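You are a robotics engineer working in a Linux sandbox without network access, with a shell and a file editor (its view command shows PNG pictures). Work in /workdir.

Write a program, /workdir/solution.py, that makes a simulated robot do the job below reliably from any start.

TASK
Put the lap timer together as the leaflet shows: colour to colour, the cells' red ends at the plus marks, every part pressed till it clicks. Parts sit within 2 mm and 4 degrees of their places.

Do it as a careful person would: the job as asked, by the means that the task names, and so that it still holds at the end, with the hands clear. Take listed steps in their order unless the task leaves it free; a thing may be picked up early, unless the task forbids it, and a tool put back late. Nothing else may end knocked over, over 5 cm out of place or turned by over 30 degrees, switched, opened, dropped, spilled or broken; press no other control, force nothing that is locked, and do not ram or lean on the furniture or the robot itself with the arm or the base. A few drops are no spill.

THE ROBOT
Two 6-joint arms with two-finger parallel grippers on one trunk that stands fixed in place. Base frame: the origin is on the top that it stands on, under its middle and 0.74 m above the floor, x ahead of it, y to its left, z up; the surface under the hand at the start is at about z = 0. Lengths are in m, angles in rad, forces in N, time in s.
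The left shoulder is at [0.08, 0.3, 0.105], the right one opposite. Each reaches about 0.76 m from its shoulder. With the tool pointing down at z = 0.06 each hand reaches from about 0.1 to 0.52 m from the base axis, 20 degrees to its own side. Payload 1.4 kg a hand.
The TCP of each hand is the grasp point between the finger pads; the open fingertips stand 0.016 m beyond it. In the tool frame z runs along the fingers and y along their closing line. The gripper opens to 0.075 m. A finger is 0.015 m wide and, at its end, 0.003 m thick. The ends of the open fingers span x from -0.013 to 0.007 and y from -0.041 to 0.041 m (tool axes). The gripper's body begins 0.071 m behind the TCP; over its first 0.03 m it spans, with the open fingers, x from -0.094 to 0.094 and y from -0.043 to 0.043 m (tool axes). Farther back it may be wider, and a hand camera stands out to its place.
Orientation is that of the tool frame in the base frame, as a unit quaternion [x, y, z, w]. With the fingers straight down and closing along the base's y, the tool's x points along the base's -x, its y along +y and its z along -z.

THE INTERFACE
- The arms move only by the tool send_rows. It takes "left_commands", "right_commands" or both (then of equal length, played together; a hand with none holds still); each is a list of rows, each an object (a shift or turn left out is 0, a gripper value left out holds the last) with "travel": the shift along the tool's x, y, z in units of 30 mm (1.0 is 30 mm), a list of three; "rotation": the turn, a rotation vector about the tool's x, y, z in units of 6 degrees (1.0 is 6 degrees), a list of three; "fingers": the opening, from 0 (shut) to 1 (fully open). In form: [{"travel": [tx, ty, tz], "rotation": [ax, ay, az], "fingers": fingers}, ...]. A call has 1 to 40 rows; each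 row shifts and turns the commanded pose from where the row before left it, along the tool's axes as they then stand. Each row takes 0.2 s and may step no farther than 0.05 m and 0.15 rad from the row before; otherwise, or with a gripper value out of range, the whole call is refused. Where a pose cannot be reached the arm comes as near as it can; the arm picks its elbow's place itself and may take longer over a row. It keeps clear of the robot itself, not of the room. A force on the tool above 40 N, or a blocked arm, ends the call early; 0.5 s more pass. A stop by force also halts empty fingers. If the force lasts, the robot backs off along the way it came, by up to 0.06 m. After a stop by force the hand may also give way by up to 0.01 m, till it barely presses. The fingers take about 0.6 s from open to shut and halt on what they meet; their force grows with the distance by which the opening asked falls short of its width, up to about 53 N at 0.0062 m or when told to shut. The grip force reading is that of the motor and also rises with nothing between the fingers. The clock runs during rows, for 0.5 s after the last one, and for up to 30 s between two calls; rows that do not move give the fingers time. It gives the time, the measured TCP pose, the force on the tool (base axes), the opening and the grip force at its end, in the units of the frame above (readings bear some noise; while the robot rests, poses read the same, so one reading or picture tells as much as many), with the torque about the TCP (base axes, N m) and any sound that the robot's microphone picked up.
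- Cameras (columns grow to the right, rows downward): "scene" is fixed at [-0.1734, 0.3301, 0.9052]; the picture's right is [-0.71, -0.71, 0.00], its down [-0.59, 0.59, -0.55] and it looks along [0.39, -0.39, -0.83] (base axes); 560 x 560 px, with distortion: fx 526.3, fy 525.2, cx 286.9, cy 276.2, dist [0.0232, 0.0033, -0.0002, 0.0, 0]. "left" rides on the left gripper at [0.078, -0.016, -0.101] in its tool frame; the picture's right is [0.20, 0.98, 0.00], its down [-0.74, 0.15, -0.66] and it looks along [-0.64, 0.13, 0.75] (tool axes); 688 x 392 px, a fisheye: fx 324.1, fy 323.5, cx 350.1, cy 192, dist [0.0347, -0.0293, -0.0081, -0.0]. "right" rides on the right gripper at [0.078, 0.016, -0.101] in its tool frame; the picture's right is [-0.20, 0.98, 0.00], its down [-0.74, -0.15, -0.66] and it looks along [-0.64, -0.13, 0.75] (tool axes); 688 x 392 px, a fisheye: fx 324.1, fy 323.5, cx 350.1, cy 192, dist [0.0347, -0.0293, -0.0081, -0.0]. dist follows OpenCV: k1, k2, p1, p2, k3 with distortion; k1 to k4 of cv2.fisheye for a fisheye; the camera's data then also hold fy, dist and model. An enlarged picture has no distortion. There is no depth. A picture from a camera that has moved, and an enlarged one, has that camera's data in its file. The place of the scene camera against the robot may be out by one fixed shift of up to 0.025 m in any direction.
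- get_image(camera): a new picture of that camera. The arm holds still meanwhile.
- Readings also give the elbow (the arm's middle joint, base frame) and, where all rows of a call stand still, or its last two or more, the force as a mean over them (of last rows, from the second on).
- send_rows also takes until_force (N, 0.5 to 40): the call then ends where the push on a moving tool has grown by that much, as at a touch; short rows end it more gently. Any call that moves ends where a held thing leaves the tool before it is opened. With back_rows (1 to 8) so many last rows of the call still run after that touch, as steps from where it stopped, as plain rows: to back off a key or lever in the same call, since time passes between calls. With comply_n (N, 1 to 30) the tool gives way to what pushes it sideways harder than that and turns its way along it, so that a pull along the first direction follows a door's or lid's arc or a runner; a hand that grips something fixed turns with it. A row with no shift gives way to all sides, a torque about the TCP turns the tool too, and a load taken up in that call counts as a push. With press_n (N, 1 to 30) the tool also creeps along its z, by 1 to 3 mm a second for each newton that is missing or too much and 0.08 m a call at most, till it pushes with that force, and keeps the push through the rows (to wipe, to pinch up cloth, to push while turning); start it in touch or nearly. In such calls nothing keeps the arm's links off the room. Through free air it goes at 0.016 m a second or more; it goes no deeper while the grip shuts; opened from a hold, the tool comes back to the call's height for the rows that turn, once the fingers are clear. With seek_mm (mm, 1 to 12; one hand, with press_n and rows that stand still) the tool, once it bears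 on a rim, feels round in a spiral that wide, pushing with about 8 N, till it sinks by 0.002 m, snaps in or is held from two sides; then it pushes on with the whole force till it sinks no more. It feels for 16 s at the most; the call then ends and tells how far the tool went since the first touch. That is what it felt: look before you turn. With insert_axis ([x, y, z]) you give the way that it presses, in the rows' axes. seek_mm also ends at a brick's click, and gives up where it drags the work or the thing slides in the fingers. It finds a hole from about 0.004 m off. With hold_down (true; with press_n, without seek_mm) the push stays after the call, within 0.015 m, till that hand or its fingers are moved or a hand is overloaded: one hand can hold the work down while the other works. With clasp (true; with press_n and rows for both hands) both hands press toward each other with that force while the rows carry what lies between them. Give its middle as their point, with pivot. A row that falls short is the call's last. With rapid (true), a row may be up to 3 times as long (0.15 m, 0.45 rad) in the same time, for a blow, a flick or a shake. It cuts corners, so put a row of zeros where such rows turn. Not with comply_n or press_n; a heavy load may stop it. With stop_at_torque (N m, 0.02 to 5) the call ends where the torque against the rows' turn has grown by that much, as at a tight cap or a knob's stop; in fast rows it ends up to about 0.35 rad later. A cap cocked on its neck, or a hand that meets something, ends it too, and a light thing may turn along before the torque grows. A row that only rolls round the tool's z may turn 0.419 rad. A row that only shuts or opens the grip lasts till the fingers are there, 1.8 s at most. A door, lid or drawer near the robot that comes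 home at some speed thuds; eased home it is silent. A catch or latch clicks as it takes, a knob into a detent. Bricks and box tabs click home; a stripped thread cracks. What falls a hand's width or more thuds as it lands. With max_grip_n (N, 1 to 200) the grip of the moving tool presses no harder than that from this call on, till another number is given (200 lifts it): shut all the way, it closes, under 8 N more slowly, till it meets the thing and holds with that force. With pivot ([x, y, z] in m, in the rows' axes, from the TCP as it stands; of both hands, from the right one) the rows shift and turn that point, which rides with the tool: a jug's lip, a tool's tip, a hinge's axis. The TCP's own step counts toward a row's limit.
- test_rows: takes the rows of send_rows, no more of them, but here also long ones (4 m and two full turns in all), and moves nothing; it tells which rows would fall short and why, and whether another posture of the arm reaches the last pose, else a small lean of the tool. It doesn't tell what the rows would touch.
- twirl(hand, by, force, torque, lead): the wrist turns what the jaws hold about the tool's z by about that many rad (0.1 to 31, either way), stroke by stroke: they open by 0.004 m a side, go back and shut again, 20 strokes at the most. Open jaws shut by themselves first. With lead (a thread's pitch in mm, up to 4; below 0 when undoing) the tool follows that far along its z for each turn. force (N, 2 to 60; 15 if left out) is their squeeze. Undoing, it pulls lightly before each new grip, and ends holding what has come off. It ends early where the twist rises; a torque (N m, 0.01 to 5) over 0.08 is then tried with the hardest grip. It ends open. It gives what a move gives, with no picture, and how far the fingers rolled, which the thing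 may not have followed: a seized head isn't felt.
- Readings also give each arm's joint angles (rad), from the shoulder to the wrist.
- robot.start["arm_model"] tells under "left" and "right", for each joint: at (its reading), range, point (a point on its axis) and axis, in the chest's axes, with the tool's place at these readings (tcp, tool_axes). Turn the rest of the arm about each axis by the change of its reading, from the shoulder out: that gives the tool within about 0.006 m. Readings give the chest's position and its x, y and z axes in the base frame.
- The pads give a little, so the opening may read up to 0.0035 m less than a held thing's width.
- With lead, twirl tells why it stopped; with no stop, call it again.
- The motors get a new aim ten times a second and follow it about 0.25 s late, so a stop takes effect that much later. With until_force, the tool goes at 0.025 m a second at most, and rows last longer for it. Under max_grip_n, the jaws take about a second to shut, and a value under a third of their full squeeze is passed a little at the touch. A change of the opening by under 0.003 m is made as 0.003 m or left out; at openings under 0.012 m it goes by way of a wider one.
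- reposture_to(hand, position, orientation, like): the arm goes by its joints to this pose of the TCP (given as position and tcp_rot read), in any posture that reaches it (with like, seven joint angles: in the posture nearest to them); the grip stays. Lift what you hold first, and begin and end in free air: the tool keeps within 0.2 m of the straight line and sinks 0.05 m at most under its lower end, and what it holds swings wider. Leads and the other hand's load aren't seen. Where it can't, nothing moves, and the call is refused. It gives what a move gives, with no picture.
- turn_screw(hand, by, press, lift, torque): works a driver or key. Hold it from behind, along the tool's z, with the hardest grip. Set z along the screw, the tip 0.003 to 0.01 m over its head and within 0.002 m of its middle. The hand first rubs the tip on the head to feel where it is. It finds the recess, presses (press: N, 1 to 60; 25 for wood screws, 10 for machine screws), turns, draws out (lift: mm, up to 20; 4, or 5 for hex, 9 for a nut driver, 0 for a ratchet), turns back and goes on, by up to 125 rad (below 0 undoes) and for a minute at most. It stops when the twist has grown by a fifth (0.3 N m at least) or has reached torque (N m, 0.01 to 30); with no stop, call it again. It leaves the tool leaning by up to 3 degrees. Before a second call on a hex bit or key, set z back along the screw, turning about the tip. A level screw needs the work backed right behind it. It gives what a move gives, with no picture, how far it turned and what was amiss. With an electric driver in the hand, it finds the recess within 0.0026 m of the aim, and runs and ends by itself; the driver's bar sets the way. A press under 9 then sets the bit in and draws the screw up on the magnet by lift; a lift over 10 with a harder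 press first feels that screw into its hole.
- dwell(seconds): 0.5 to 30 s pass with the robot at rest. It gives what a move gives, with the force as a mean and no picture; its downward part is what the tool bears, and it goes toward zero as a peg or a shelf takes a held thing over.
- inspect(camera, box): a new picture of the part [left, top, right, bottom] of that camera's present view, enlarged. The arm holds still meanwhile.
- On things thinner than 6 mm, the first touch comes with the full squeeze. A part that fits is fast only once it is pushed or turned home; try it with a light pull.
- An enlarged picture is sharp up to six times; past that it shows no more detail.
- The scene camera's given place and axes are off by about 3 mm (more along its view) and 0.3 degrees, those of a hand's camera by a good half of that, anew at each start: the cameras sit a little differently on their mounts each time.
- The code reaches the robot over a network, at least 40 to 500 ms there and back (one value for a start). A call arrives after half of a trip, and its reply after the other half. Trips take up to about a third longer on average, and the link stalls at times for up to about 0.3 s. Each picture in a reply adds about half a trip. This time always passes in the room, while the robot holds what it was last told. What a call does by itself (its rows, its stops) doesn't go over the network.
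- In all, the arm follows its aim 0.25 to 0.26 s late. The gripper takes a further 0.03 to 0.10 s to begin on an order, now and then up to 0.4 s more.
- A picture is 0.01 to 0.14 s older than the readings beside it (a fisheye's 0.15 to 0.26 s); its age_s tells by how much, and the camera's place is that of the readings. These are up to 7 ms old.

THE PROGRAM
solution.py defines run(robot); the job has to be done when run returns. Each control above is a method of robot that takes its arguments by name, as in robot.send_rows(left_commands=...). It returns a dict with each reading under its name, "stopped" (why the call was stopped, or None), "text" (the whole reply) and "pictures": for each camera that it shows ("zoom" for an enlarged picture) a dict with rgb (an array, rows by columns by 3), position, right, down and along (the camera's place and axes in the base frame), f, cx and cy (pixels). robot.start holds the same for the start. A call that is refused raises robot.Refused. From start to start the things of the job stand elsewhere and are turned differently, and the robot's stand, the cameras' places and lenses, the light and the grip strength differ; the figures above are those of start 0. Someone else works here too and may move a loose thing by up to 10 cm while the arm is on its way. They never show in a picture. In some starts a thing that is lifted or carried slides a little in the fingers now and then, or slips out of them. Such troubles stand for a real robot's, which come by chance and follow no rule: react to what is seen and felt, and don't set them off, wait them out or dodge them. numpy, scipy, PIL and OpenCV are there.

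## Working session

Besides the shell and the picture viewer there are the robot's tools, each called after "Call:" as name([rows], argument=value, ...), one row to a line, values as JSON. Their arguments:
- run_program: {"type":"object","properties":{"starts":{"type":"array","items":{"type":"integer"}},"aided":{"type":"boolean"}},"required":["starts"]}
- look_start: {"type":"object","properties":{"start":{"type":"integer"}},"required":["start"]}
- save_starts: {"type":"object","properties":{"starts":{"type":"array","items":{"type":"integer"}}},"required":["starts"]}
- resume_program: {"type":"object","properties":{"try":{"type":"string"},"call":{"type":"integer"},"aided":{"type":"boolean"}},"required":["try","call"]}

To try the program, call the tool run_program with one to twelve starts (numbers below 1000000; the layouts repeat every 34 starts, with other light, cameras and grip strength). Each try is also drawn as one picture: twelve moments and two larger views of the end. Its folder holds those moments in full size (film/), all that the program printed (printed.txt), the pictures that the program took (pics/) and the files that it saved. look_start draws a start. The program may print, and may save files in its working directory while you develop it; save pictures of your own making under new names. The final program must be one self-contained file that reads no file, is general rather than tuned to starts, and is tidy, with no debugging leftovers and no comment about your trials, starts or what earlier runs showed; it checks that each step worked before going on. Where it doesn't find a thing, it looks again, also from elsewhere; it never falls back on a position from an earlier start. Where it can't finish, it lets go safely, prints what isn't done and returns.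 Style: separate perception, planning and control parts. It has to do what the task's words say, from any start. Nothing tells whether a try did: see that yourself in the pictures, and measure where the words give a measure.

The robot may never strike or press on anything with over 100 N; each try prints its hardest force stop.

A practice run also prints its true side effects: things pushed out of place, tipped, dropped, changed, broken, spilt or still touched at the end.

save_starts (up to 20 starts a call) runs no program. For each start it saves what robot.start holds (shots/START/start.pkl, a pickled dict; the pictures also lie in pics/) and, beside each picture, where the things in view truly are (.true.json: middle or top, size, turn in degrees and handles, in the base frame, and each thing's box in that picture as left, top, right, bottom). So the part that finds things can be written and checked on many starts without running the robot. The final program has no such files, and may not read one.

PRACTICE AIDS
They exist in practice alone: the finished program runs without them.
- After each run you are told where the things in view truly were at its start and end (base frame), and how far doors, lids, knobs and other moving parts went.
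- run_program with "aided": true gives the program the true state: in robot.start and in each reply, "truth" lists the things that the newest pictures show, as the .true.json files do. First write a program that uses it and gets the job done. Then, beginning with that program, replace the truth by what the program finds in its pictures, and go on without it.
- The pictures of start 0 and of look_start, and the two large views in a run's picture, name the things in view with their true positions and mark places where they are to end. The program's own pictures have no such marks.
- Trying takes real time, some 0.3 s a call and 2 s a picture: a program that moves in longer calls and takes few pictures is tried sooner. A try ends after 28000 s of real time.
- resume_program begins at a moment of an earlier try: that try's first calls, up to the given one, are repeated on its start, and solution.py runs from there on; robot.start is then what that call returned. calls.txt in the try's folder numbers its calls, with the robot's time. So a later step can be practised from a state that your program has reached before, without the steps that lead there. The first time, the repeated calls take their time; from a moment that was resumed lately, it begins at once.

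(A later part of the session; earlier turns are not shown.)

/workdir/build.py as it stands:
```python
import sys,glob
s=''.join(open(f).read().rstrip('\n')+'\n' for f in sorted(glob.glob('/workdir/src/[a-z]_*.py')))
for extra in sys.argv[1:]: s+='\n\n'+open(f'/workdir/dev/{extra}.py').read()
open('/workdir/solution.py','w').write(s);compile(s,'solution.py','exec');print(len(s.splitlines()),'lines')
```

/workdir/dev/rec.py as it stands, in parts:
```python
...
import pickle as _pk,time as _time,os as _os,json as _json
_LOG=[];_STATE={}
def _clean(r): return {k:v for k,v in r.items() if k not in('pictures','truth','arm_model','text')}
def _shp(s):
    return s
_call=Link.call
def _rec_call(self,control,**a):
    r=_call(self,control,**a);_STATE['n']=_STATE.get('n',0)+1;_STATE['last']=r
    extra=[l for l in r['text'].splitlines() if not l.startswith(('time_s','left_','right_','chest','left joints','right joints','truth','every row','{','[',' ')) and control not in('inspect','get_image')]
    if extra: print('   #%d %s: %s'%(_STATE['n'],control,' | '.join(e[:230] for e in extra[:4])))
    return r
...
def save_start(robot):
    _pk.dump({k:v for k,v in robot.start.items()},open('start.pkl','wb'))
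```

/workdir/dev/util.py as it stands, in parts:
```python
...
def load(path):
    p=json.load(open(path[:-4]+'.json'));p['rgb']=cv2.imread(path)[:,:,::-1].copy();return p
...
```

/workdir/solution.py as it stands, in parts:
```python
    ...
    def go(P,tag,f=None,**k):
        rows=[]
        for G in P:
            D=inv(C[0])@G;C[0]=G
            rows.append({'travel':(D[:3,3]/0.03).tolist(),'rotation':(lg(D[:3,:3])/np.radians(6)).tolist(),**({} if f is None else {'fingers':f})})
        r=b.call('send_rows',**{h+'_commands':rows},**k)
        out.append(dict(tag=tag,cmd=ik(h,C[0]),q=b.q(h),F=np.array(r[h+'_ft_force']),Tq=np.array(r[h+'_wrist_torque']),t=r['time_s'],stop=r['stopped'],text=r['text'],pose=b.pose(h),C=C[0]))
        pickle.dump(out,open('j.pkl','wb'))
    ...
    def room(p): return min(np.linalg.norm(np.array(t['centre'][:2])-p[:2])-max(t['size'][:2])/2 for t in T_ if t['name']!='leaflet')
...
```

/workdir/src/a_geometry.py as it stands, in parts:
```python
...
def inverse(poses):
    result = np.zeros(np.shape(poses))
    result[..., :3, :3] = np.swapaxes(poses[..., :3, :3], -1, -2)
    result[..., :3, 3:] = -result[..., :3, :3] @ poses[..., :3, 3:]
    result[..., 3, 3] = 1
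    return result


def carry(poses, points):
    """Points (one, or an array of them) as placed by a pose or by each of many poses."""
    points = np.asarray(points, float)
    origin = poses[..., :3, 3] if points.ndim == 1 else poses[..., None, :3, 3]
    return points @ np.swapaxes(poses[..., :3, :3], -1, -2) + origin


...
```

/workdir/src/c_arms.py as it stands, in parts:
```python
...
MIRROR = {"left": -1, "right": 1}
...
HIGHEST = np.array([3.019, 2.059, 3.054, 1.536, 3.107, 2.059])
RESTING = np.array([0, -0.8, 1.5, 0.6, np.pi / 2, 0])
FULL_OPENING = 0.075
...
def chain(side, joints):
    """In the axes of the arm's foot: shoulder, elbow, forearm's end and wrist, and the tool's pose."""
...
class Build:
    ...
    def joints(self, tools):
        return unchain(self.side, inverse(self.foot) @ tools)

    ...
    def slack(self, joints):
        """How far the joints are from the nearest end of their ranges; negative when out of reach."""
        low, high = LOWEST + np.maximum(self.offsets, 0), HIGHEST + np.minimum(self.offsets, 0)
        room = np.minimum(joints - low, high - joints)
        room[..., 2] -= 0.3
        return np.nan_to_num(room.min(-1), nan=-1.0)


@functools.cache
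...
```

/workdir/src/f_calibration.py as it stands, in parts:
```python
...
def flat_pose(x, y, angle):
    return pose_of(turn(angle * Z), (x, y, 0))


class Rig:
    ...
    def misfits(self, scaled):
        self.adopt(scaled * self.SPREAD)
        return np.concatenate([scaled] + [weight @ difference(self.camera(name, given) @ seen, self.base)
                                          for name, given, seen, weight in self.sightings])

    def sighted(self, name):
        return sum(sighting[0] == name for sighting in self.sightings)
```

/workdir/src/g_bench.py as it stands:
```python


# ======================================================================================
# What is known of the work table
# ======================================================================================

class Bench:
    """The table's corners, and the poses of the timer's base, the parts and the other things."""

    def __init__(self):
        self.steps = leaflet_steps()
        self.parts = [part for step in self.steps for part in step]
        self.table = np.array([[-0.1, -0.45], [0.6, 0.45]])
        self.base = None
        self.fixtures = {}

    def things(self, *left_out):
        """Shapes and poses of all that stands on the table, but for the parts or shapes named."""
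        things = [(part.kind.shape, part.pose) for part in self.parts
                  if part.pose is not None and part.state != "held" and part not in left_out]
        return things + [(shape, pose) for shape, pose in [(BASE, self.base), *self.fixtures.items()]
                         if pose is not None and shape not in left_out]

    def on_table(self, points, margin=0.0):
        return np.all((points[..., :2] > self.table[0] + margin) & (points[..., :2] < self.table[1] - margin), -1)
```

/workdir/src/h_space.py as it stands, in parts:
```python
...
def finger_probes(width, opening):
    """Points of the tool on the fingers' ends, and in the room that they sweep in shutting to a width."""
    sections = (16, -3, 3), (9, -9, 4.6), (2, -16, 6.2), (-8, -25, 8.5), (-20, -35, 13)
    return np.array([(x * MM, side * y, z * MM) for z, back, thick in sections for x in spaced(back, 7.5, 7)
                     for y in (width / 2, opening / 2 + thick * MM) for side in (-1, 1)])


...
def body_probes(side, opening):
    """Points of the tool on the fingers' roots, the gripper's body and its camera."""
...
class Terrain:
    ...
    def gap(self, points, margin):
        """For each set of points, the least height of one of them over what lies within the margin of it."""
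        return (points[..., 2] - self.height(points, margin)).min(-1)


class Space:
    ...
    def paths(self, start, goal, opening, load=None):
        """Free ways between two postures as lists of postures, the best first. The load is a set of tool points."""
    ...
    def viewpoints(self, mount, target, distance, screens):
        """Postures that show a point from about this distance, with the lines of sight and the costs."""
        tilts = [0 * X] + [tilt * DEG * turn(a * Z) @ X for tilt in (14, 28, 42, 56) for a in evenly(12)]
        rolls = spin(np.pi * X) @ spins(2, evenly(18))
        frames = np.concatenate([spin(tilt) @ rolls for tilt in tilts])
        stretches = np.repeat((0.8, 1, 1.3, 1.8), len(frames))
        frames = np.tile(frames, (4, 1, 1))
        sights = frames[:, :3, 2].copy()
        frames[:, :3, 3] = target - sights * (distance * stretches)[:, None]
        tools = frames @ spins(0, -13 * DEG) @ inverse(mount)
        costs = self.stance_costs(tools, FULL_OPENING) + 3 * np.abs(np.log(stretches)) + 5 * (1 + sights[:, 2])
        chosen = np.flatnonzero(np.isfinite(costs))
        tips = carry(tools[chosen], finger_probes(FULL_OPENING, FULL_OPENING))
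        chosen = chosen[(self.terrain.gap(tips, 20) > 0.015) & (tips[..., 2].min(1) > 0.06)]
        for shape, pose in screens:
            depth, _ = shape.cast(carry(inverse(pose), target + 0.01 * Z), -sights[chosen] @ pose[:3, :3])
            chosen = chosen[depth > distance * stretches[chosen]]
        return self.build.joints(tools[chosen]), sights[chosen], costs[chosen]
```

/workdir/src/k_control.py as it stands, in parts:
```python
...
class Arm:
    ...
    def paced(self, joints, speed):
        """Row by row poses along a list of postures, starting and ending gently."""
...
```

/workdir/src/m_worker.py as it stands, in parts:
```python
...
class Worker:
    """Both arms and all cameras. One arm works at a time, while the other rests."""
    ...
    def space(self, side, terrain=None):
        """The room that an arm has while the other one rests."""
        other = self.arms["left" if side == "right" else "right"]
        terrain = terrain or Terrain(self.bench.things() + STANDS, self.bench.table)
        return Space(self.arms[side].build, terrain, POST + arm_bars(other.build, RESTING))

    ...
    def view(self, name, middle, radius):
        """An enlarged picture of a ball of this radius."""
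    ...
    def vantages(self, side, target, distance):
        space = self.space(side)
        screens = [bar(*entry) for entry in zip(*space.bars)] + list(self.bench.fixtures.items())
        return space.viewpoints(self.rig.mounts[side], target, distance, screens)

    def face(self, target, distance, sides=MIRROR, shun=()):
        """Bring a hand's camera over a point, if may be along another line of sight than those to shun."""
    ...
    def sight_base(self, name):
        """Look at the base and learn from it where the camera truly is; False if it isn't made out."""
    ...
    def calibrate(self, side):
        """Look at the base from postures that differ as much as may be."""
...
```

```bash
cd /workdir; python - <<'EOF'
s=open('src/c_arms.py').read()
s=s.replace("RESTING = np.array([0, -0.8, 1.5, 0.6, np.pi / 2, 0])","RESTING = np.array([0, -1.1, 1.9, 1.2, np.pi / 2, 0])")
open('src/c_arms.py','w').write(s)
s=open('src/g_bench.py').read()
s=s.replace("np.array([[-0.1, -0.45], [0.6, 0.45]])","np.array([[-0.05, -0.42], [0.49, 0.42]])  # until it is measured: the room that the hands start in")
open('src/g_bench.py','w').write(s)
s=open('src/h_space.py').read()
s=s.replace('''        tips = carry(tools[chosen], finger_probes(FULL_OPENING, FULL_OPENING))
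        chosen = chosen[(self.terrain.gap(tips, 20) > 0.015) & (tips[..., 2].min(1) > 0.06)]
''','''        hand = carry(tools[chosen], np.vstack([body_probes(self.side, FULL_OPENING),
                                               finger_probes(FULL_OPENING, FULL_OPENING)]))
        chosen = chosen[(self.terrain.gap(hand, 20) > 0.01) & (hand[..., 2].min(1) > 0.06)]
''')
open('src/h_space.py','w').write(s)
EOF
cat > dev/x_common.py <<'EOF'
exec(open('/workdir/dev/rec.py').read())
np.set_printoptions(suppress=True,linewidth=160,precision=3)
def tpose(t): return flat_pose(*t['centre'][:2],t['yaw']*DEG)
def tfind(name):
    return [t for t in _STATE['last'].get('truth') or [] if t['name']==name]
EOF
cat > dev/x12.py <<'EOF'
def run(robot):
    save_start(robot);bench=Bench();w=Worker(robot,bench);t0=_time.process_time()
    base=tpose([t for t in robot.start['truth'] if t['name']=='timer base'][0])
    w.go('left',RESTING)
    _STATE['tag']='scene'
    w.view('scene',np.array([.3,0,0]),.75)
    w.view('scene',np.array([.3,0,0]),.33)
    w.view('scene',base[:3,3]+[.31,.08,.1],.33);L=tfind('leaflet')
    for x in (.12,.4):
        for y in (-.42,-.14,.14,.42): w.view('scene',np.array([x,y+base[1,3],0]),.19)
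    bench.base=base;_STATE['tag']='cal'
    print('scene',w.sight_base('scene'))
    for side in MIRROR:
        w.calibrate(side);print(side,w.rig.sighted(side),w.rig.values[:34].reshape(2,-1)[int(side=='right')]/Rig.ARM_SPREAD,_time.process_time()-t0,w.link.readings['time_s'])
    r=w.rig.misfits(w.rig.values/Rig.SPREAD)[43:].reshape(-1,6);print(r.round(1));print(w.rig.values[34:])
    bench.fixtures[LEAFLET]=tpose(L[0]);bench.table=np.array([[-.38,-.6],[.42,.6]])+base[:2,3]
    _STATE['tag']='survey'
    for y,x in [(-.46,.13),(-.46,.4),(-.23,.4),(-.23,.13),(0,.13),(0,.4),(.23,.4),(.23,.13),(.46,.13),(.46,.4)]:
        p=np.array([x,y+base[1,3],0])
        try:
            side=w.face(p,.34);v=w.view(side,p,.19);print(side,p,v.eye)
        except Trouble as e: print(p,e)
    print(_time.process_time()-t0,w.link.readings['time_s'],_STATE['n'])
EOF
python build.py x_common x12; cat > dev/t1.py <<'EOF'
from eng import *
st=pickle.load(open('/workdir/shots/0/start.pkl','rb'))
class R: start=st
b=Bench();w=Worker(R,b);b.base=flat_pose(.3,-.17,-np.pi/2)
for side in MIRROR:
    t=time.time();sp=w.space(side);print(time.time()-t)
    p=next(sp.paths(w.arms[side].joints(),RESTING,.075));print(time.time()-t,len(p),len(w.arms[side].paced(p,1)))
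    J,S,C=w.vantages(side,b.base[:3,3],.27);print(time.time()-t,len(J),np.sort(C)[:5],J[np.argmin(C)],S[np.argmin(C)])
    p=next(sp.paths(RESTING,J[np.argmin(C)],.075));print(time.time()-t,len(p),len(w.arms[side].paced(p,1)))
    A=w.arms[side].paced(p,1);D=inverse(A[:-1])@A[1:];print(np.linalg.norm(D[:,:3,3],axis=1).round(3),Rotation.from_matrix(D[:,:3,:3]).magnitude().round(2))
EOF
cd dev; python t1.py
```

```text
1360 lines
0.10549521446228027
0.24777698516845703 66 14
0.4782898426055908 218 [0.143 0.149 0.149 0.149 0.149] [0.857 0.667 1.03  1.191 1.148 1.93 ] [ 0. -0. -1.]
0.624030351638794 76 21
[0.015 0.023 0.024 0.025 0.027 0.028 0.029 0.03  0.031 0.032 0.034 0.035 0.036 0.037 0.038 0.038 0.033 0.02  0.008 0.   ] [0.08 0.12 0.12 0.12 0.12 0.12 0.12 0.12 0.12 0.12 0.12 0.12 0.12 0.12 0.12 0.11 0.09 0.06 0.02 0.  ]
0.10967731475830078
0.27376580238342285 66 14
0.5014486312866211 291 [0.    0.    0.    0.114 0.149] [-0.035 -0.078  1.983  1.255  1.082  1.327] [ 0. -0. -1.]
0.6291134357452393 46 21
[0.011 0.016 0.016 0.015 0.014 0.014 0.013 0.013 0.012 0.012 0.012 0.011 0.011 0.011 0.011 0.011 0.009 0.006 0.002 0.   ] [0.08 0.12 0.12 0.12 0.12 0.12 0.12 0.12 0.12 0.12 0.12 0.12 0.12 0.12 0.12 0.12 0.1  0.06 0.02 0.  ]
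```

Call:
run_program(starts=[0,7,11,14], aided=true)

```text
start 0: the program crashed; ended at 67 s after 61 calls; force stops 0; side effects: none; picture: runs/012_start0/film.png
truly, at the start (base frame, m): red receiver middle [0.162, 0.184, 0.011], turned 129.0 degrees; yellow receiver middle [0.422, -0.129, 0.011], turned -66.0 degrees; green receiver middle [0.554, 0.158, 0.011], turned -6.0 degrees; blue receiver middle [0.295, 0.12, 0.011], turned 123.0 degrees; purple cell middle [0.093, -0.426, 0.009], turned -158.0 degrees; purple cell middle [0.228, -0.362, 0.013], turned -104.0 degrees; processor module middle [0.189, -0.567, 0.014], turned 135.0 degrees; grey timer lid middle [0.361, -0.532, 0.024], turned 25.0 degrees; red stub aerial middle [0.462, -0.088, 0.008], turned 90.0 degrees; yellow stub aerial middle [0.136, 0.253, 0.008], turned -143.0 degrees; green stub aerial middle [0.436, 0.071, 0.014], turned -43.0 degrees; blue stub aerial middle [0.204, 0.037, 0.008], turned 44.0 degrees; orange menu knob middle [0.117, -0.149, 0.008], turned 117.0 degrees; timer base middle [0.3, -0.17, 0.016], turned -90.0 degrees; peg block middle [0.384, 0.101, 0.011], turned -84.0 degrees; cell rest middle [0.203, -0.356, 0.004], turned -104.0 degrees
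truly, at the end (base frame, m): red receiver middle [0.162, 0.184, 0.011], turned 129.0 degrees; yellow receiver middle [0.422, -0.129, 0.011], turned -66.0 degrees; green receiver middle [0.554, 0.158, 0.011], turned -6.0 degrees; blue receiver middle [0.295, 0.12, 0.011], turned 123.0 degrees; purple cell middle [0.228, -0.362, 0.013], turned -104.0 degrees; processor module middle [0.189, -0.567, 0.014], turned 135.0 degrees; grey timer lid middle [0.361, -0.532, 0.024], turned 25.0 degrees; red stub aerial middle [0.462, -0.088, 0.008], turned 90.0 degrees; green stub aerial middle [0.436, 0.071, 0.014], turned -43.0 degrees; blue stub aerial middle [0.204, 0.037, 0.008], turned 44.0 degrees; orange menu knob middle [0.117, -0.149, 0.008], turned 117.0 degrees; cell rest middle [0.203, -0.356, 0.004], turned -104.0 degrees; timer base middle [0.3, -0.17, 0.016], turned -90.0 degrees; peg block middle [0.384, 0.101, 0.011], turned -84.0 degrees
0, 31, 32, 33, 34, 35, 36, 37, 38, 39, 40 (row 5: joint 4 at its end (1 is at the shoulder); short by
   #55 test_rows: right hand would fall short: row 10, 11, 12, 13, 14, 15, 16, 17, 18, 19, 20, 21, 22, 23, 24, 25, 26, 27, 28, 29, 30, 31, 32, 33, 34, 35, 36, 37, 38, 39, 40 (row 10: joint 4 at its end (1 is at the shoulder); short by 0.004 m and 0
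   #56 test_rows: right hand would fall short: row 14, 15, 16, 17, 18, 19, 20, 21, 22, 23, 24, 25, 26, 27, 28, 29, 30, 31, 32, 33, 34, 35, 36, 37, 38, 39, 40 (row 14: joint 4 at its end (1 is at the shoulder); short by 0.024 m and 0.14 rad; another
   #57 test_rows: right hand would fall short: row 5, 6, 7, 8, 9, 10, 11, 12, 13, 14, 15, 16, 17, 18, 19, 20, 21, 22, 23, 24, 25, 26, 27, 28, 29, 30, 31, 32, 33, 34, 35, 36, 37, 38, 39, 40 (row 5: joint 4 at its end (1 is at the shoulder); short by
   #58 test_rows: right hand would fall short: row 10, 11, 12, 13, 14, 15, 16, 17, 18, 19, 20, 21, 22, 23, 24, 25, 26, 27, 28, 29, 30, 31, 32, 33, 34, 35, 36, 37, 38, 39, 40 (row 10: joint 4 at its end (1 is at the shoulder); short by 0.004 m and 0
   #59 test_rows: right hand would fall short: row 14, 15, 16, 17, 18, 19, 20, 21, 22, 23, 24, 25, 26, 27, 28, 29, 30, 31, 32, 33, 34, 35, 36, 37, 38, 39, 40 (row 14: joint 4 at its end (1 is at the shoulder); short by 0.024 m and 0.14 rad; another
   #60 test_rows: right hand would fall short: row 5, 6, 7, 8, 9, 10, 11, 12, 13, 14, 15, 16, 17, 18, 19, 20, 21, 22, 23, 24, 25, 26, 27, 28, 29, 30, 31, 32, 33, 34, 35, 36, 37, 38, 39, 40 (row 5: joint 4 at its end (1 is at the shoulder); short by
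   #61 test_rows: right hand would fall short: row 10, 11, 12, 13, 14, 15, 16, 17, 18, 19, 20, 21, 22, 23, 24, 25, 26, 27, 28, 29, 30, 31, 32, 33, 34, 35, 36, 37, 38, 39, 40 (row 10: joint 4 at its end (1 is at the shoulder); short by 0.004 m and 0
Traceback (most recent call last):
  File "solution.py", line 1351, in run
    w.calibrate(side);print(side,w.rig.sighted(side),w.rig.values[:34].reshape(2,-1)[int(side=='right')]/Rig.ARM_SPREAD,_time.process_time()-t0,w.link.readings['time_s'])
    ~~~~~~~~~~~^^^^^^
  File "solution.py", line 1319, in calibrate
    raise Trouble(f"the {side} camera can't make out the base")
<run_path>.Trouble: the left camera can't make out the base

start 7: the program crashed; ended at 69 s after 76 calls; force stops 0; side effects: none; picture: runs/012_start7/film.png
truly, at the start (base frame, m): red receiver middle [0.489, 0.487, 0.011], turned -89.0 degrees; yellow receiver middle [0.317, 0.345, 0.011], turned -140.0 degrees; green receiver middle [0.406, 0.182, 0.011], turned -44.0 degrees; blue receiver middle [0.406, 0.242, 0.011], turned 136.0 degrees; purple cell middle [0.29, -0.077, 0.009], turned 125.0 degrees; purple cell middle [0.147, -0.018, 0.013], turned -118.0 degrees; processor module middle [0.199, -0.182, 0.014], turned -76.0 degrees; grey timer lid middle [0.443, -0.242, 0.024], turned -16.0 degrees; red stub aerial middle [0.48, 0.15, 0.008], turned 56.0 degrees; yellow stub aerial middle [0.466, 0.398, 0.008], turned 111.0 degrees; green stub aerial middle [0.423, 0.127, 0.008], turned -15.0 degrees; blue stub aerial middle [0.315, 0.279, 0.008], turned -53.0 degrees; orange menu knob middle [0.236, -0.301, 0.008], turned -40.0 degrees; peg block middle [0.38, 0.385, 0.011], turned -90.0 degrees; timer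 base middle [0.3, 0.13, 0.016], turned -90.0 degrees; leaflet middle [0.609, 0.147, 0.133], turned -90.0 degrees
truly, at the end (base frame, m): red receiver middle [0.489, 0.487, 0.011], turned -89.0 degrees; yellow receiver middle [0.317, 0.345, 0.011], turned -140.0 degrees; green receiver middle [0.406, 0.182, 0.011], turned -44.0 degrees; blue receiver middle [0.406, 0.242, 0.011], turned 136.0 degrees; purple cell middle [0.29, -0.077, 0.009], turned 125.0 degrees; grey timer lid middle [0.443, -0.242, 0.024], turned -16.0 degrees; red stub aerial middle [0.48, 0.15, 0.008], turned 56.0 degrees; yellow stub aerial middle [0.466, 0.398, 0.008], turned 111.0 degrees; green stub aerial middle [0.423, 0.127, 0.008], turned -15.0 degrees; blue stub aerial middle [0.315, 0.279, 0.008], turned -53.0 degrees; timer base middle [0.3, 0.13, 0.016], turned -90.0 degrees; peg block middle [0.38, 0.385, 0.011], turned -90.0 degrees; cell rest middle [0.125, -0.006, 0.004], turned -118.0 degrees
38, 39, 40 (row 14: joint 4 at its end (1 is at the shoulder); short by 0.023 m and 0.122 rad; anothe
   #70 test_rows: right hand would fall short: row 5, 6, 7, 8, 9, 10, 11, 12, 13, 14, 15, 16, 17, 18, 19, 20, 21, 22, 23, 24, 25, 26, 27, 28, 29, 30, 31, 32, 33, 34, 35, 36, 37, 38, 39, 40 (row 5: joint 4 at its end (1 is at the shoulder); short by
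   #71 test_rows: right hand would fall short: row 10, 11, 12, 13, 14, 15, 16, 17, 18, 19, 20, 21, 22, 23, 24, 25, 26, 27, 28, 29, 30, 31, 32, 33, 34, 35, 36, 37, 38, 39, 40 (row 10: joint 4 at its end (1 is at the shoulder); short by 0.007 m and 0
   #72 test_rows: right hand would fall short: row 18, 19, 20, 21, 22, 23, 24, 25, 26, 27, 28, 29, 30, 31, 32, 33, 34, 35, 36, 37, 38, 39, 40 (row 18: the arm would meet the robot's body; short by 0.015 m and 0.035 rad; another posture of the arm r
   #73 test_rows: right hand would fall short: row 14, 15, 16, 17, 18, 19, 20, 21, 22, 23, 24, 25, 26, 27, 28, 29, 30, 31, 32, 33, 34, 35, 36, 37, 38, 39, 40 (row 14: joint 4 at its end (1 is at the shoulder); short by 0.023 m and 0.122 rad; anothe
   #74 test_rows: right hand would fall short: row 5, 6, 7, 8, 9, 10, 11, 12, 13, 14, 15, 16, 17, 18, 19, 20, 21, 22, 23, 24, 25, 26, 27, 28, 29, 30, 31, 32, 33, 34, 35, 36, 37, 38, 39, 40 (row 5: joint 4 at its end (1 is at the shoulder); short by
   #75 test_rows: right hand would fall short: row 10, 11, 12, 13, 14, 15, 16, 17, 18, 19, 20, 21, 22, 23, 24, 25, 26, 27, 28, 29, 30, 31, 32, 33, 34, 35, 36, 37, 38, 39, 40 (row 10: joint 4 at its end (1 is at the shoulder); short by 0.007 m and 0
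   #76 test_rows: right hand would fall short: row 18, 19, 20, 21, 22, 23, 24, 25, 26, 27, 28, 29, 30, 31, 32, 33, 34, 35, 36, 37, 38, 39, 40 (row 18: the arm would meet the robot's body; short by 0.015 m and 0.035 rad; another posture of the arm r
Traceback (most recent call last):
  File "solution.py", line 1351, in run
    w.calibrate(side);print(side,w.rig.sighted(side),w.rig.values[:34].reshape(2,-1)[int(side=='right')]/Rig.ARM_SPREAD,_time.process_time()-t0,w.link.readings['time_s'])
    ~~~~~~~~~~~^^^^^^
  File "solution.py", line 1319, in calibrate
    raise Trouble(f"the {side} camera can't make out the base")
<run_path>.Trouble: the left camera can't make out the base

start 11: the program crashed; ended at 11 s after 17 calls; force stops 0; side effects: none; picture: runs/012_start11/film.png
truly, at the start (base frame, m): red receiver middle [0.405, -0.014, 0.011], turned -88.0 degrees; yellow receiver middle [0.09, -0.084, 0.011], turned 80.0 degrees; green receiver middle [0.393, 0.205, 0.011], turned -89.0 degrees; blue receiver middle [0.193, 0.039, 0.011], turned 77.0 degrees; purple cell middle [-0.035, -0.289, 0.009], turned 113.0 degrees; processor module middle [0.116, -0.168, 0.014], turned -45.0 degrees; grey timer lid middle [0.415, -0.441, 0.024], turned -50.0 degrees; red stub aerial middle [0.346, -0.139, 0.008], turned -12.0 degrees; yellow stub aerial middle [0.161, 0.148, 0.008], turned -144.0 degrees; green stub aerial middle [0.406, 0.1, 0.008], turned 116.0 degrees; blue stub aerial middle [0.397, -0.11, 0.008], turned -179.0 degrees; orange menu knob middle [0.195, -0.542, 0.008], turned -44.0 degrees; peg block middle [0.33, 0.135, 0.011], turned -90.0 degrees; cell rest middle [0.207, -0.31, 0.004], turned -90.0 degrees; timer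 base middle [0.25, -0.12, 0.016], turned -90.0 degrees; leaflet middle [0.564, -0.081, 0.133], turned -92.0 degrees
truly, at the end (base frame, m): red receiver middle [0.405, -0.014, 0.011], turned -88.0 degrees; yellow receiver middle [0.09, -0.084, 0.011], turned 80.0 degrees; green receiver middle [0.393, 0.205, 0.011], turned -89.0 degrees; blue receiver middle [0.193, 0.039, 0.011], turned 77.0 degrees; purple cell middle [-0.035, -0.289, 0.009], turned 113.0 degrees; purple cell middle [0.171, -0.444, 0.009], turned -103.0 degrees; processor module middle [0.116, -0.168, 0.014], turned -45.0 degrees; grey timer lid middle [0.415, -0.441, 0.024], turned -50.0 degrees; red stub aerial middle [0.346, -0.139, 0.008], turned -12.0 degrees; yellow stub aerial middle [0.161, 0.148, 0.008], turned -144.0 degrees; green stub aerial middle [0.406, 0.1, 0.008], turned 116.0 degrees; blue stub aerial middle [0.397, -0.11, 0.008], turned -179.0 degrees; orange menu knob middle [0.195, -0.542, 0.008], turned -44.0 degrees; cell rest middle [0.207, -0.31, 0.004], turned -90.0 degrees; timer base middle [0.25, -0.12, 0.016], turned -90.0 degrees; peg block middle [0.33, 0.135, 0.011], turned -90.0 degrees
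   #1 test_rows: right hand would fall short: row 38 (row 38: the arm can't take that pose from this posture; short by 0.007 m and 0.035 rad; another posture of the arm reaches the last pose)
scene True
Traceback (most recent call last):
  File "solution.py", line 1351, in run
    w.calibrate(side);print(side,w.rig.sighted(side),w.rig.values[:34].reshape(2,-1)[int(side=='right')]/Rig.ARM_SPREAD,_time.process_time()-t0,w.link.readings['time_s'])
    ~~~~~~~~~~~^^^^^^
  File "solution.py", line 1319, in calibrate
    raise Trouble(f"the {side} camera can't make out the base")
<run_path>.Trouble: the left camera can't make out the base

start 14: the program crashed; ended at 69 s after 76 calls; force stops 0; side effects: none; picture: runs/012_start14/film.png
truly, at the start (base frame, m): red receiver middle [0.361, 0.007, 0.011], turned -3.0 degrees; yellow receiver middle [0.173, -0.244, 0.011], turned 179.0 degrees; green receiver middle [0.119, -0.012, 0.011], turned -94.0 degrees; blue receiver middle [0.45, -0.078, 0.011], turned -63.0 degrees; purple cell middle [0.158, -0.337, 0.013], turned -110.0 degrees; purple cell middle [0.288, -0.469, 0.009], turned 33.0 degrees; processor module middle [0.075, -0.468, 0.014], turned 54.0 degrees; grey timer lid middle [0.46, -0.509, 0.024], turned 6.0 degrees; red stub aerial middle [0.278, 0.194, 0.008], turned 110.0 degrees; yellow stub aerial middle [0.273, 0.055, 0.008], turned 127.0 degrees; green stub aerial middle [0.416, 0.088, 0.016], turned 7.0 degrees; blue stub aerial middle [0.477, 0.052, 0.008], turned -2.0 degrees; orange menu knob middle [0.185, -0.473, 0.008], turned 112.0 degrees; peg block middle [0.396, 0.149, 0.011], turned -108.0 degrees; cell rest middle [0.183, -0.346, 0.004], turned -110.0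 degrees; timer base middle [0.3, -0.17, 0.016], turned -90.0 degrees
truly, at the end (base frame, m): red receiver middle [0.361, 0.007, 0.011], turned -3.0 degrees; yellow receiver middle [0.173, -0.244, 0.011], turned 179.0 degrees; blue receiver middle [0.45, -0.078, 0.011], turned -63.0 degrees; purple cell middle [0.158, -0.337, 0.013], turned -110.0 degrees; purple cell middle [0.288, -0.469, 0.009], turned 33.0 degrees; processor module middle [0.075, -0.468, 0.014], turned 54.0 degrees; grey timer lid middle [0.46, -0.509, 0.024], turned 6.0 degrees; red stub aerial middle [0.278, 0.194, 0.008], turned 110.0 degrees; yellow stub aerial middle [0.273, 0.055, 0.008], turned 127.0 degrees; green stub aerial middle [0.416, 0.088, 0.016], turned 7.0 degrees; blue stub aerial middle [0.477, 0.052, 0.008], turned -2.0 degrees; orange menu knob middle [0.185, -0.473, 0.008], turned 112.0 degrees; cell rest middle [0.183, -0.346, 0.004], turned -110.0 degrees; timer base middle [0.3, -0.17, 0.016], turned -90.0 degrees; peg block middle [0.396, 0.149, 0.011], turned -108.0 degrees
38, 39, 40 (row 14: joint 4 at its end (1 is at the shoulder); short by 0.022 m and 0.122 rad; anothe
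   #70 test_rows: right hand would fall short: row 5, 6, 7, 8, 9, 10, 11, 12, 13, 14, 15, 16, 17, 18, 19, 20, 21, 22, 23, 24, 25, 26, 27, 28, 29, 30, 31, 32, 33, 34, 35, 36, 37, 38, 39, 40 (row 5: joint 4 at its end (1 is at the shoulder); short by
   #71 test_rows: right hand would fall short: row 6, 7, 8, 9, 10, 11, 12, 13, 14, 15, 16, 17, 18, 19, 20, 21, 22, 23, 24, 25, 26, 27, 28, 29, 30, 31, 32, 33, 34, 35, 36, 37, 38, 39, 40 (row 6: joint 4 at its end (1 is at the shoulder); short by 0.
   #72 test_rows: right hand would fall short: row 18, 19, 20, 21, 22, 23, 24, 25, 26, 27, 28, 29, 30, 31, 32, 33, 34, 35, 36, 37, 38, 39, 40 (row 18: the arm would meet the robot's body; short by 0.019 m and 0.052 rad; another posture of the arm r
   #73 test_rows: right hand would fall short: row 14, 15, 16, 17, 18, 19, 20, 21, 22, 23, 24, 25, 26, 27, 28, 29, 30, 31, 32, 33, 34, 35, 36, 37, 38, 39, 40 (row 14: joint 4 at its end (1 is at the shoulder); short by 0.022 m and 0.122 rad; anothe
   #74 test_rows: right hand would fall short: row 5, 6, 7, 8, 9, 10, 11, 12, 13, 14, 15, 16, 17, 18, 19, 20, 21, 22, 23, 24, 25, 26, 27, 28, 29, 30, 31, 32, 33, 34, 35, 36, 37, 38, 39, 40 (row 5: joint 4 at its end (1 is at the shoulder); short by
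   #75 test_rows: right hand would fall short: row 6, 7, 8, 9, 10, 11, 12, 13, 14, 15, 16, 17, 18, 19, 20, 21, 22, 23, 24, 25, 26, 27, 28, 29, 30, 31, 32, 33, 34, 35, 36, 37, 38, 39, 40 (row 6: joint 4 at its end (1 is at the shoulder); short by 0.
   #76 test_rows: right hand would fall short: row 18, 19, 20, 21, 22, 23, 24, 25, 26, 27, 28, 29, 30, 31, 32, 33, 34, 35, 36, 37, 38, 39, 40 (row 18: the arm would meet the robot's body; short by 0.019 m and 0.052 rad; another posture of the arm r
Traceback (most recent call last):
  File "solution.py", line 1351, in run
    w.calibrate(side);print(side,w.rig.sighted(side),w.rig.values[:34].reshape(2,-1)[int(side=='right')]/Rig.ARM_SPREAD,_time.process_time()-t0,w.link.readings['time_s'])
    ~~~~~~~~~~~^^^^^^
  File "solution.py", line 1319, in calibrate
    raise Trouble(f"the {side} camera can't make out the base")
<run_path>.Trouble: the left camera can't make out the base
```

```bash
cd /workdir/runs; for s in 0 11; do head -c 1500 012_start$s/printed.txt | cut -c1-420; echo; head -8 012_start$s/calls.txt | cut -c1-200; done; python - <<'EOF'
import pickle
f=open('/workdir/runs/012_start0/views.pkl','rb');r=pickle.load(f)
print({k:v for k,v in r['readings'].items() if 'joint' in k or 'position' in k})
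EOF
```

```text
scene True
   #17 test_rows: right hand would fall short: row 14, 15, 16, 17, 18, 19, 20, 21, 22, 23, 24, 25, 26, 27, 28, 29, 30, 31, 32, 33, 34, 35, 36, 37, 38, 39, 40 (row 14: joint 4 at its end (1 is at the shoulder); short by 0.024 m and 0.14 rad; another
   #18 test_rows: right hand would fall short: row 5, 6, 7, 8, 9, 10, 11, 12, 13, 14, 15, 16, 17, 18, 19, 20, 21, 22, 23, 24, 25, 26, 27, 28, 29, 30, 31, 32, 33, 34, 35, 36, 37, 38, 39, 40 (row 5: joint 4 at its end (1 is at the shoulder); short by
   #19 test_rows: right hand would fall short: row 10, 11, 12, 13, 14, 15, 16, 17, 18, 19, 20, 21, 22, 23, 24, 25, 26, 27, 28, 29, 30, 31, 32, 33, 34, 35, 36, 37, 38, 39, 40 (row 10: joint 4 at its end (1 is at the shoulder); short by 0.004 m and 0
   #20 test_rows: right hand would fall short: row 14, 15, 16, 17, 18, 19, 20, 21, 22, 23, 24, 25, 26, 27, 28, 29, 30, 31, 32, 33, 34, 35, 36, 37, 38, 39, 40 (row 14: joint 4 at its end (1 is at the shoulder); short by 0.024 m and 0.14 rad; another
   #21 test_rows: right hand would fall short: row 5, 6, 7, 8, 9, 10, 11, 12, 13, 14, 15, 16, 17, 18, 19, 20, 21, 22, 23, 24, 25, 26, 27, 28, 29, 30, 31, 32, 33, 34, 35, 36, 37, 38, 39, 40 (row 5: joint 4 at its end (1 is at the shoulder); short by
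   #22 test_rows: right hand would fall short: row 10, 11, 12, 13, 14, 15, 16, 17, 18, 19, 20, 21, 22, 23, 24, 25, 26, 27, 28, 29, 30, 31, 32, 33, 34, 35, 36, 37, 38, 39, 40 (row 10: joint 4 at its end (1 is at the shoulder); short by 0.004 m a

1 0.4 s test_rows
2 3.9 s send_rows
3 4.2 s test_rows
4 7.5 s send_rows
5 7.6 s inspect
6 7.9 s inspect
7 8.2 s inspect
8 8.4 s inspect
   #1 test_rows: right hand would fall short: row 38 (row 38: the arm can't take that pose from this posture; short by 0.007 m and 0.035 rad; another posture of the arm reaches the last pose)
scene True
Traceback (most recent call last):
  File "solution.py", line 1351, in run
    w.calibrate(side);print(side,w.rig.sighted(side),w.rig.values[:34].reshape(2,-1)[int(side=='right')]/Rig.ARM_SPREAD,_time.process_time()-t0,w.link.readings['time_s'])
    ~~~~~~~~~~~^^^^^^
  File "solution.py", line 1319, in calibrate
    raise Trouble(f"the {side} camera can't make out the base")
<run_path>.Trouble: the left camera can't make out the base

1 0.4 s test_rows
2 0.5 s test_rows
3 3.9 s send_rows
4 4.2 s test_rows
5 7.6 s send_rows
6 7.7 s inspect
7 8.0 s inspect
8 8.3 s inspect
{'left_position': [0.1782, 0.2981, 0.2983], 'left_joint angles': [-0.01, -1.098, 0.0, 1.897, 1.204, 1.548, -0.016], 'right_position': [0.1788, -0.3007, 0.2986], 'right_joint angles': [0.016, -1.1, 0.0, 1.899, 1.203, 1.587, 0.002], "left joints allow a turn about the tool's z of": [0.0, 0.0], 'chest position': [0.0001, 0.0, 0.1051]}
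```

View /workdir/runs/012_start0/film.png

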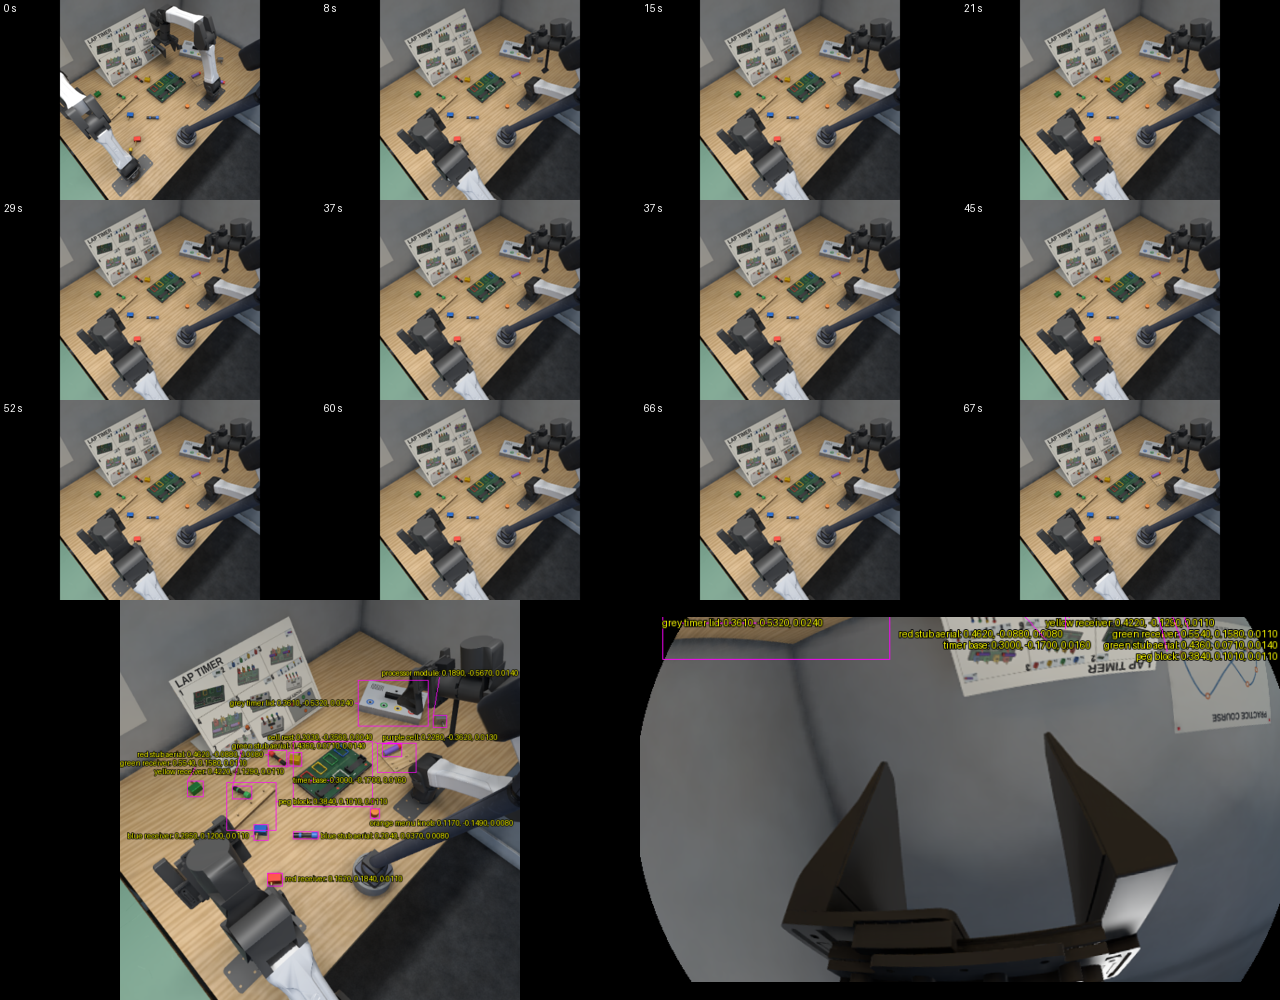

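```bash
cd /workdir; python - <<'EOF'
s=open('src/c_arms.py').read()
s=s.replace("RESTING = np.array([0, -1.1, 1.9, 1.2, np.pi / 2, 0])","RESTING = np.array([0, -0.85, 1.97, 1.1, np.pi / 2, 0])")
s=s.replace('''        room[..., 2] -= 0.3
        return np.nan_to_num(room.min(-1), nan=-1.0)
''','''        room[..., 2] -= 0.3
        wrist = chain(self.side, joints * [0, 1, 1, 1, 1, 1])[0][..., 3, :]
        return np.nan_to_num(np.minimum(room.min(-1), 5 * (wrist[..., 0] - 0.045)), nan=-1.0)
''')
s=s.replace('''"""How far the joints are from the nearest end of their ranges; negative when out of reach."""''','''"""How far the joints are from the ends of their ranges, from a straight elbow and from a wrist
        right over the shoulder; negative when out of reach."""''')
open('src/c_arms.py','w').write(s)
s=open('dev/rec.py').read()
s=s.replace("_LOG=[];_STATE={}","""_LOG=[];_STATE={}
import re as _re,builtins as _b
_print=_b.print
def print(*a,**k):
    with open('log.txt','a') as f: _print('[%d]'%_STATE.get('n',0),*a,file=f)
    if a and isinstance(a[0],str) and a[0].startswith(('Not done','Done','RESULT')): _print(*a)
""")
s=s.replace("' | '.join(e[:230] for e in extra[:4])","' | '.join(_re.sub(r'(, \\d+){3,}','..',e)[:200] for e in extra[:4])").replace("print('   #%d %s: %s'%(_STATE['n'],control,","print('   %s: %s'%(control,")
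open('dev/rec.py','w').write(s)
EOF
python build.py x_common x12; cd dev; python t1.py | grep -v '^\['
```

```text
1362 lines
0.09481334686279297
0.15526366233825684 56 12
0.3947474956512451 217 [0.143 0.149 0.149 0.149 0.149] [0.857 0.667 1.03  1.191 1.148 1.93 ] [ 0. -0. -1.]
0.4618370532989502 66 19
0.09293341636657715
0.14949989318847656 56 12
0.40007925033569336 289 [0.    0.    0.    0.114 0.149] [-0.035 -0.078  1.983  1.255  1.082  1.327] [ 0. -0. -1.]
0.45261549949645996 36 20
```

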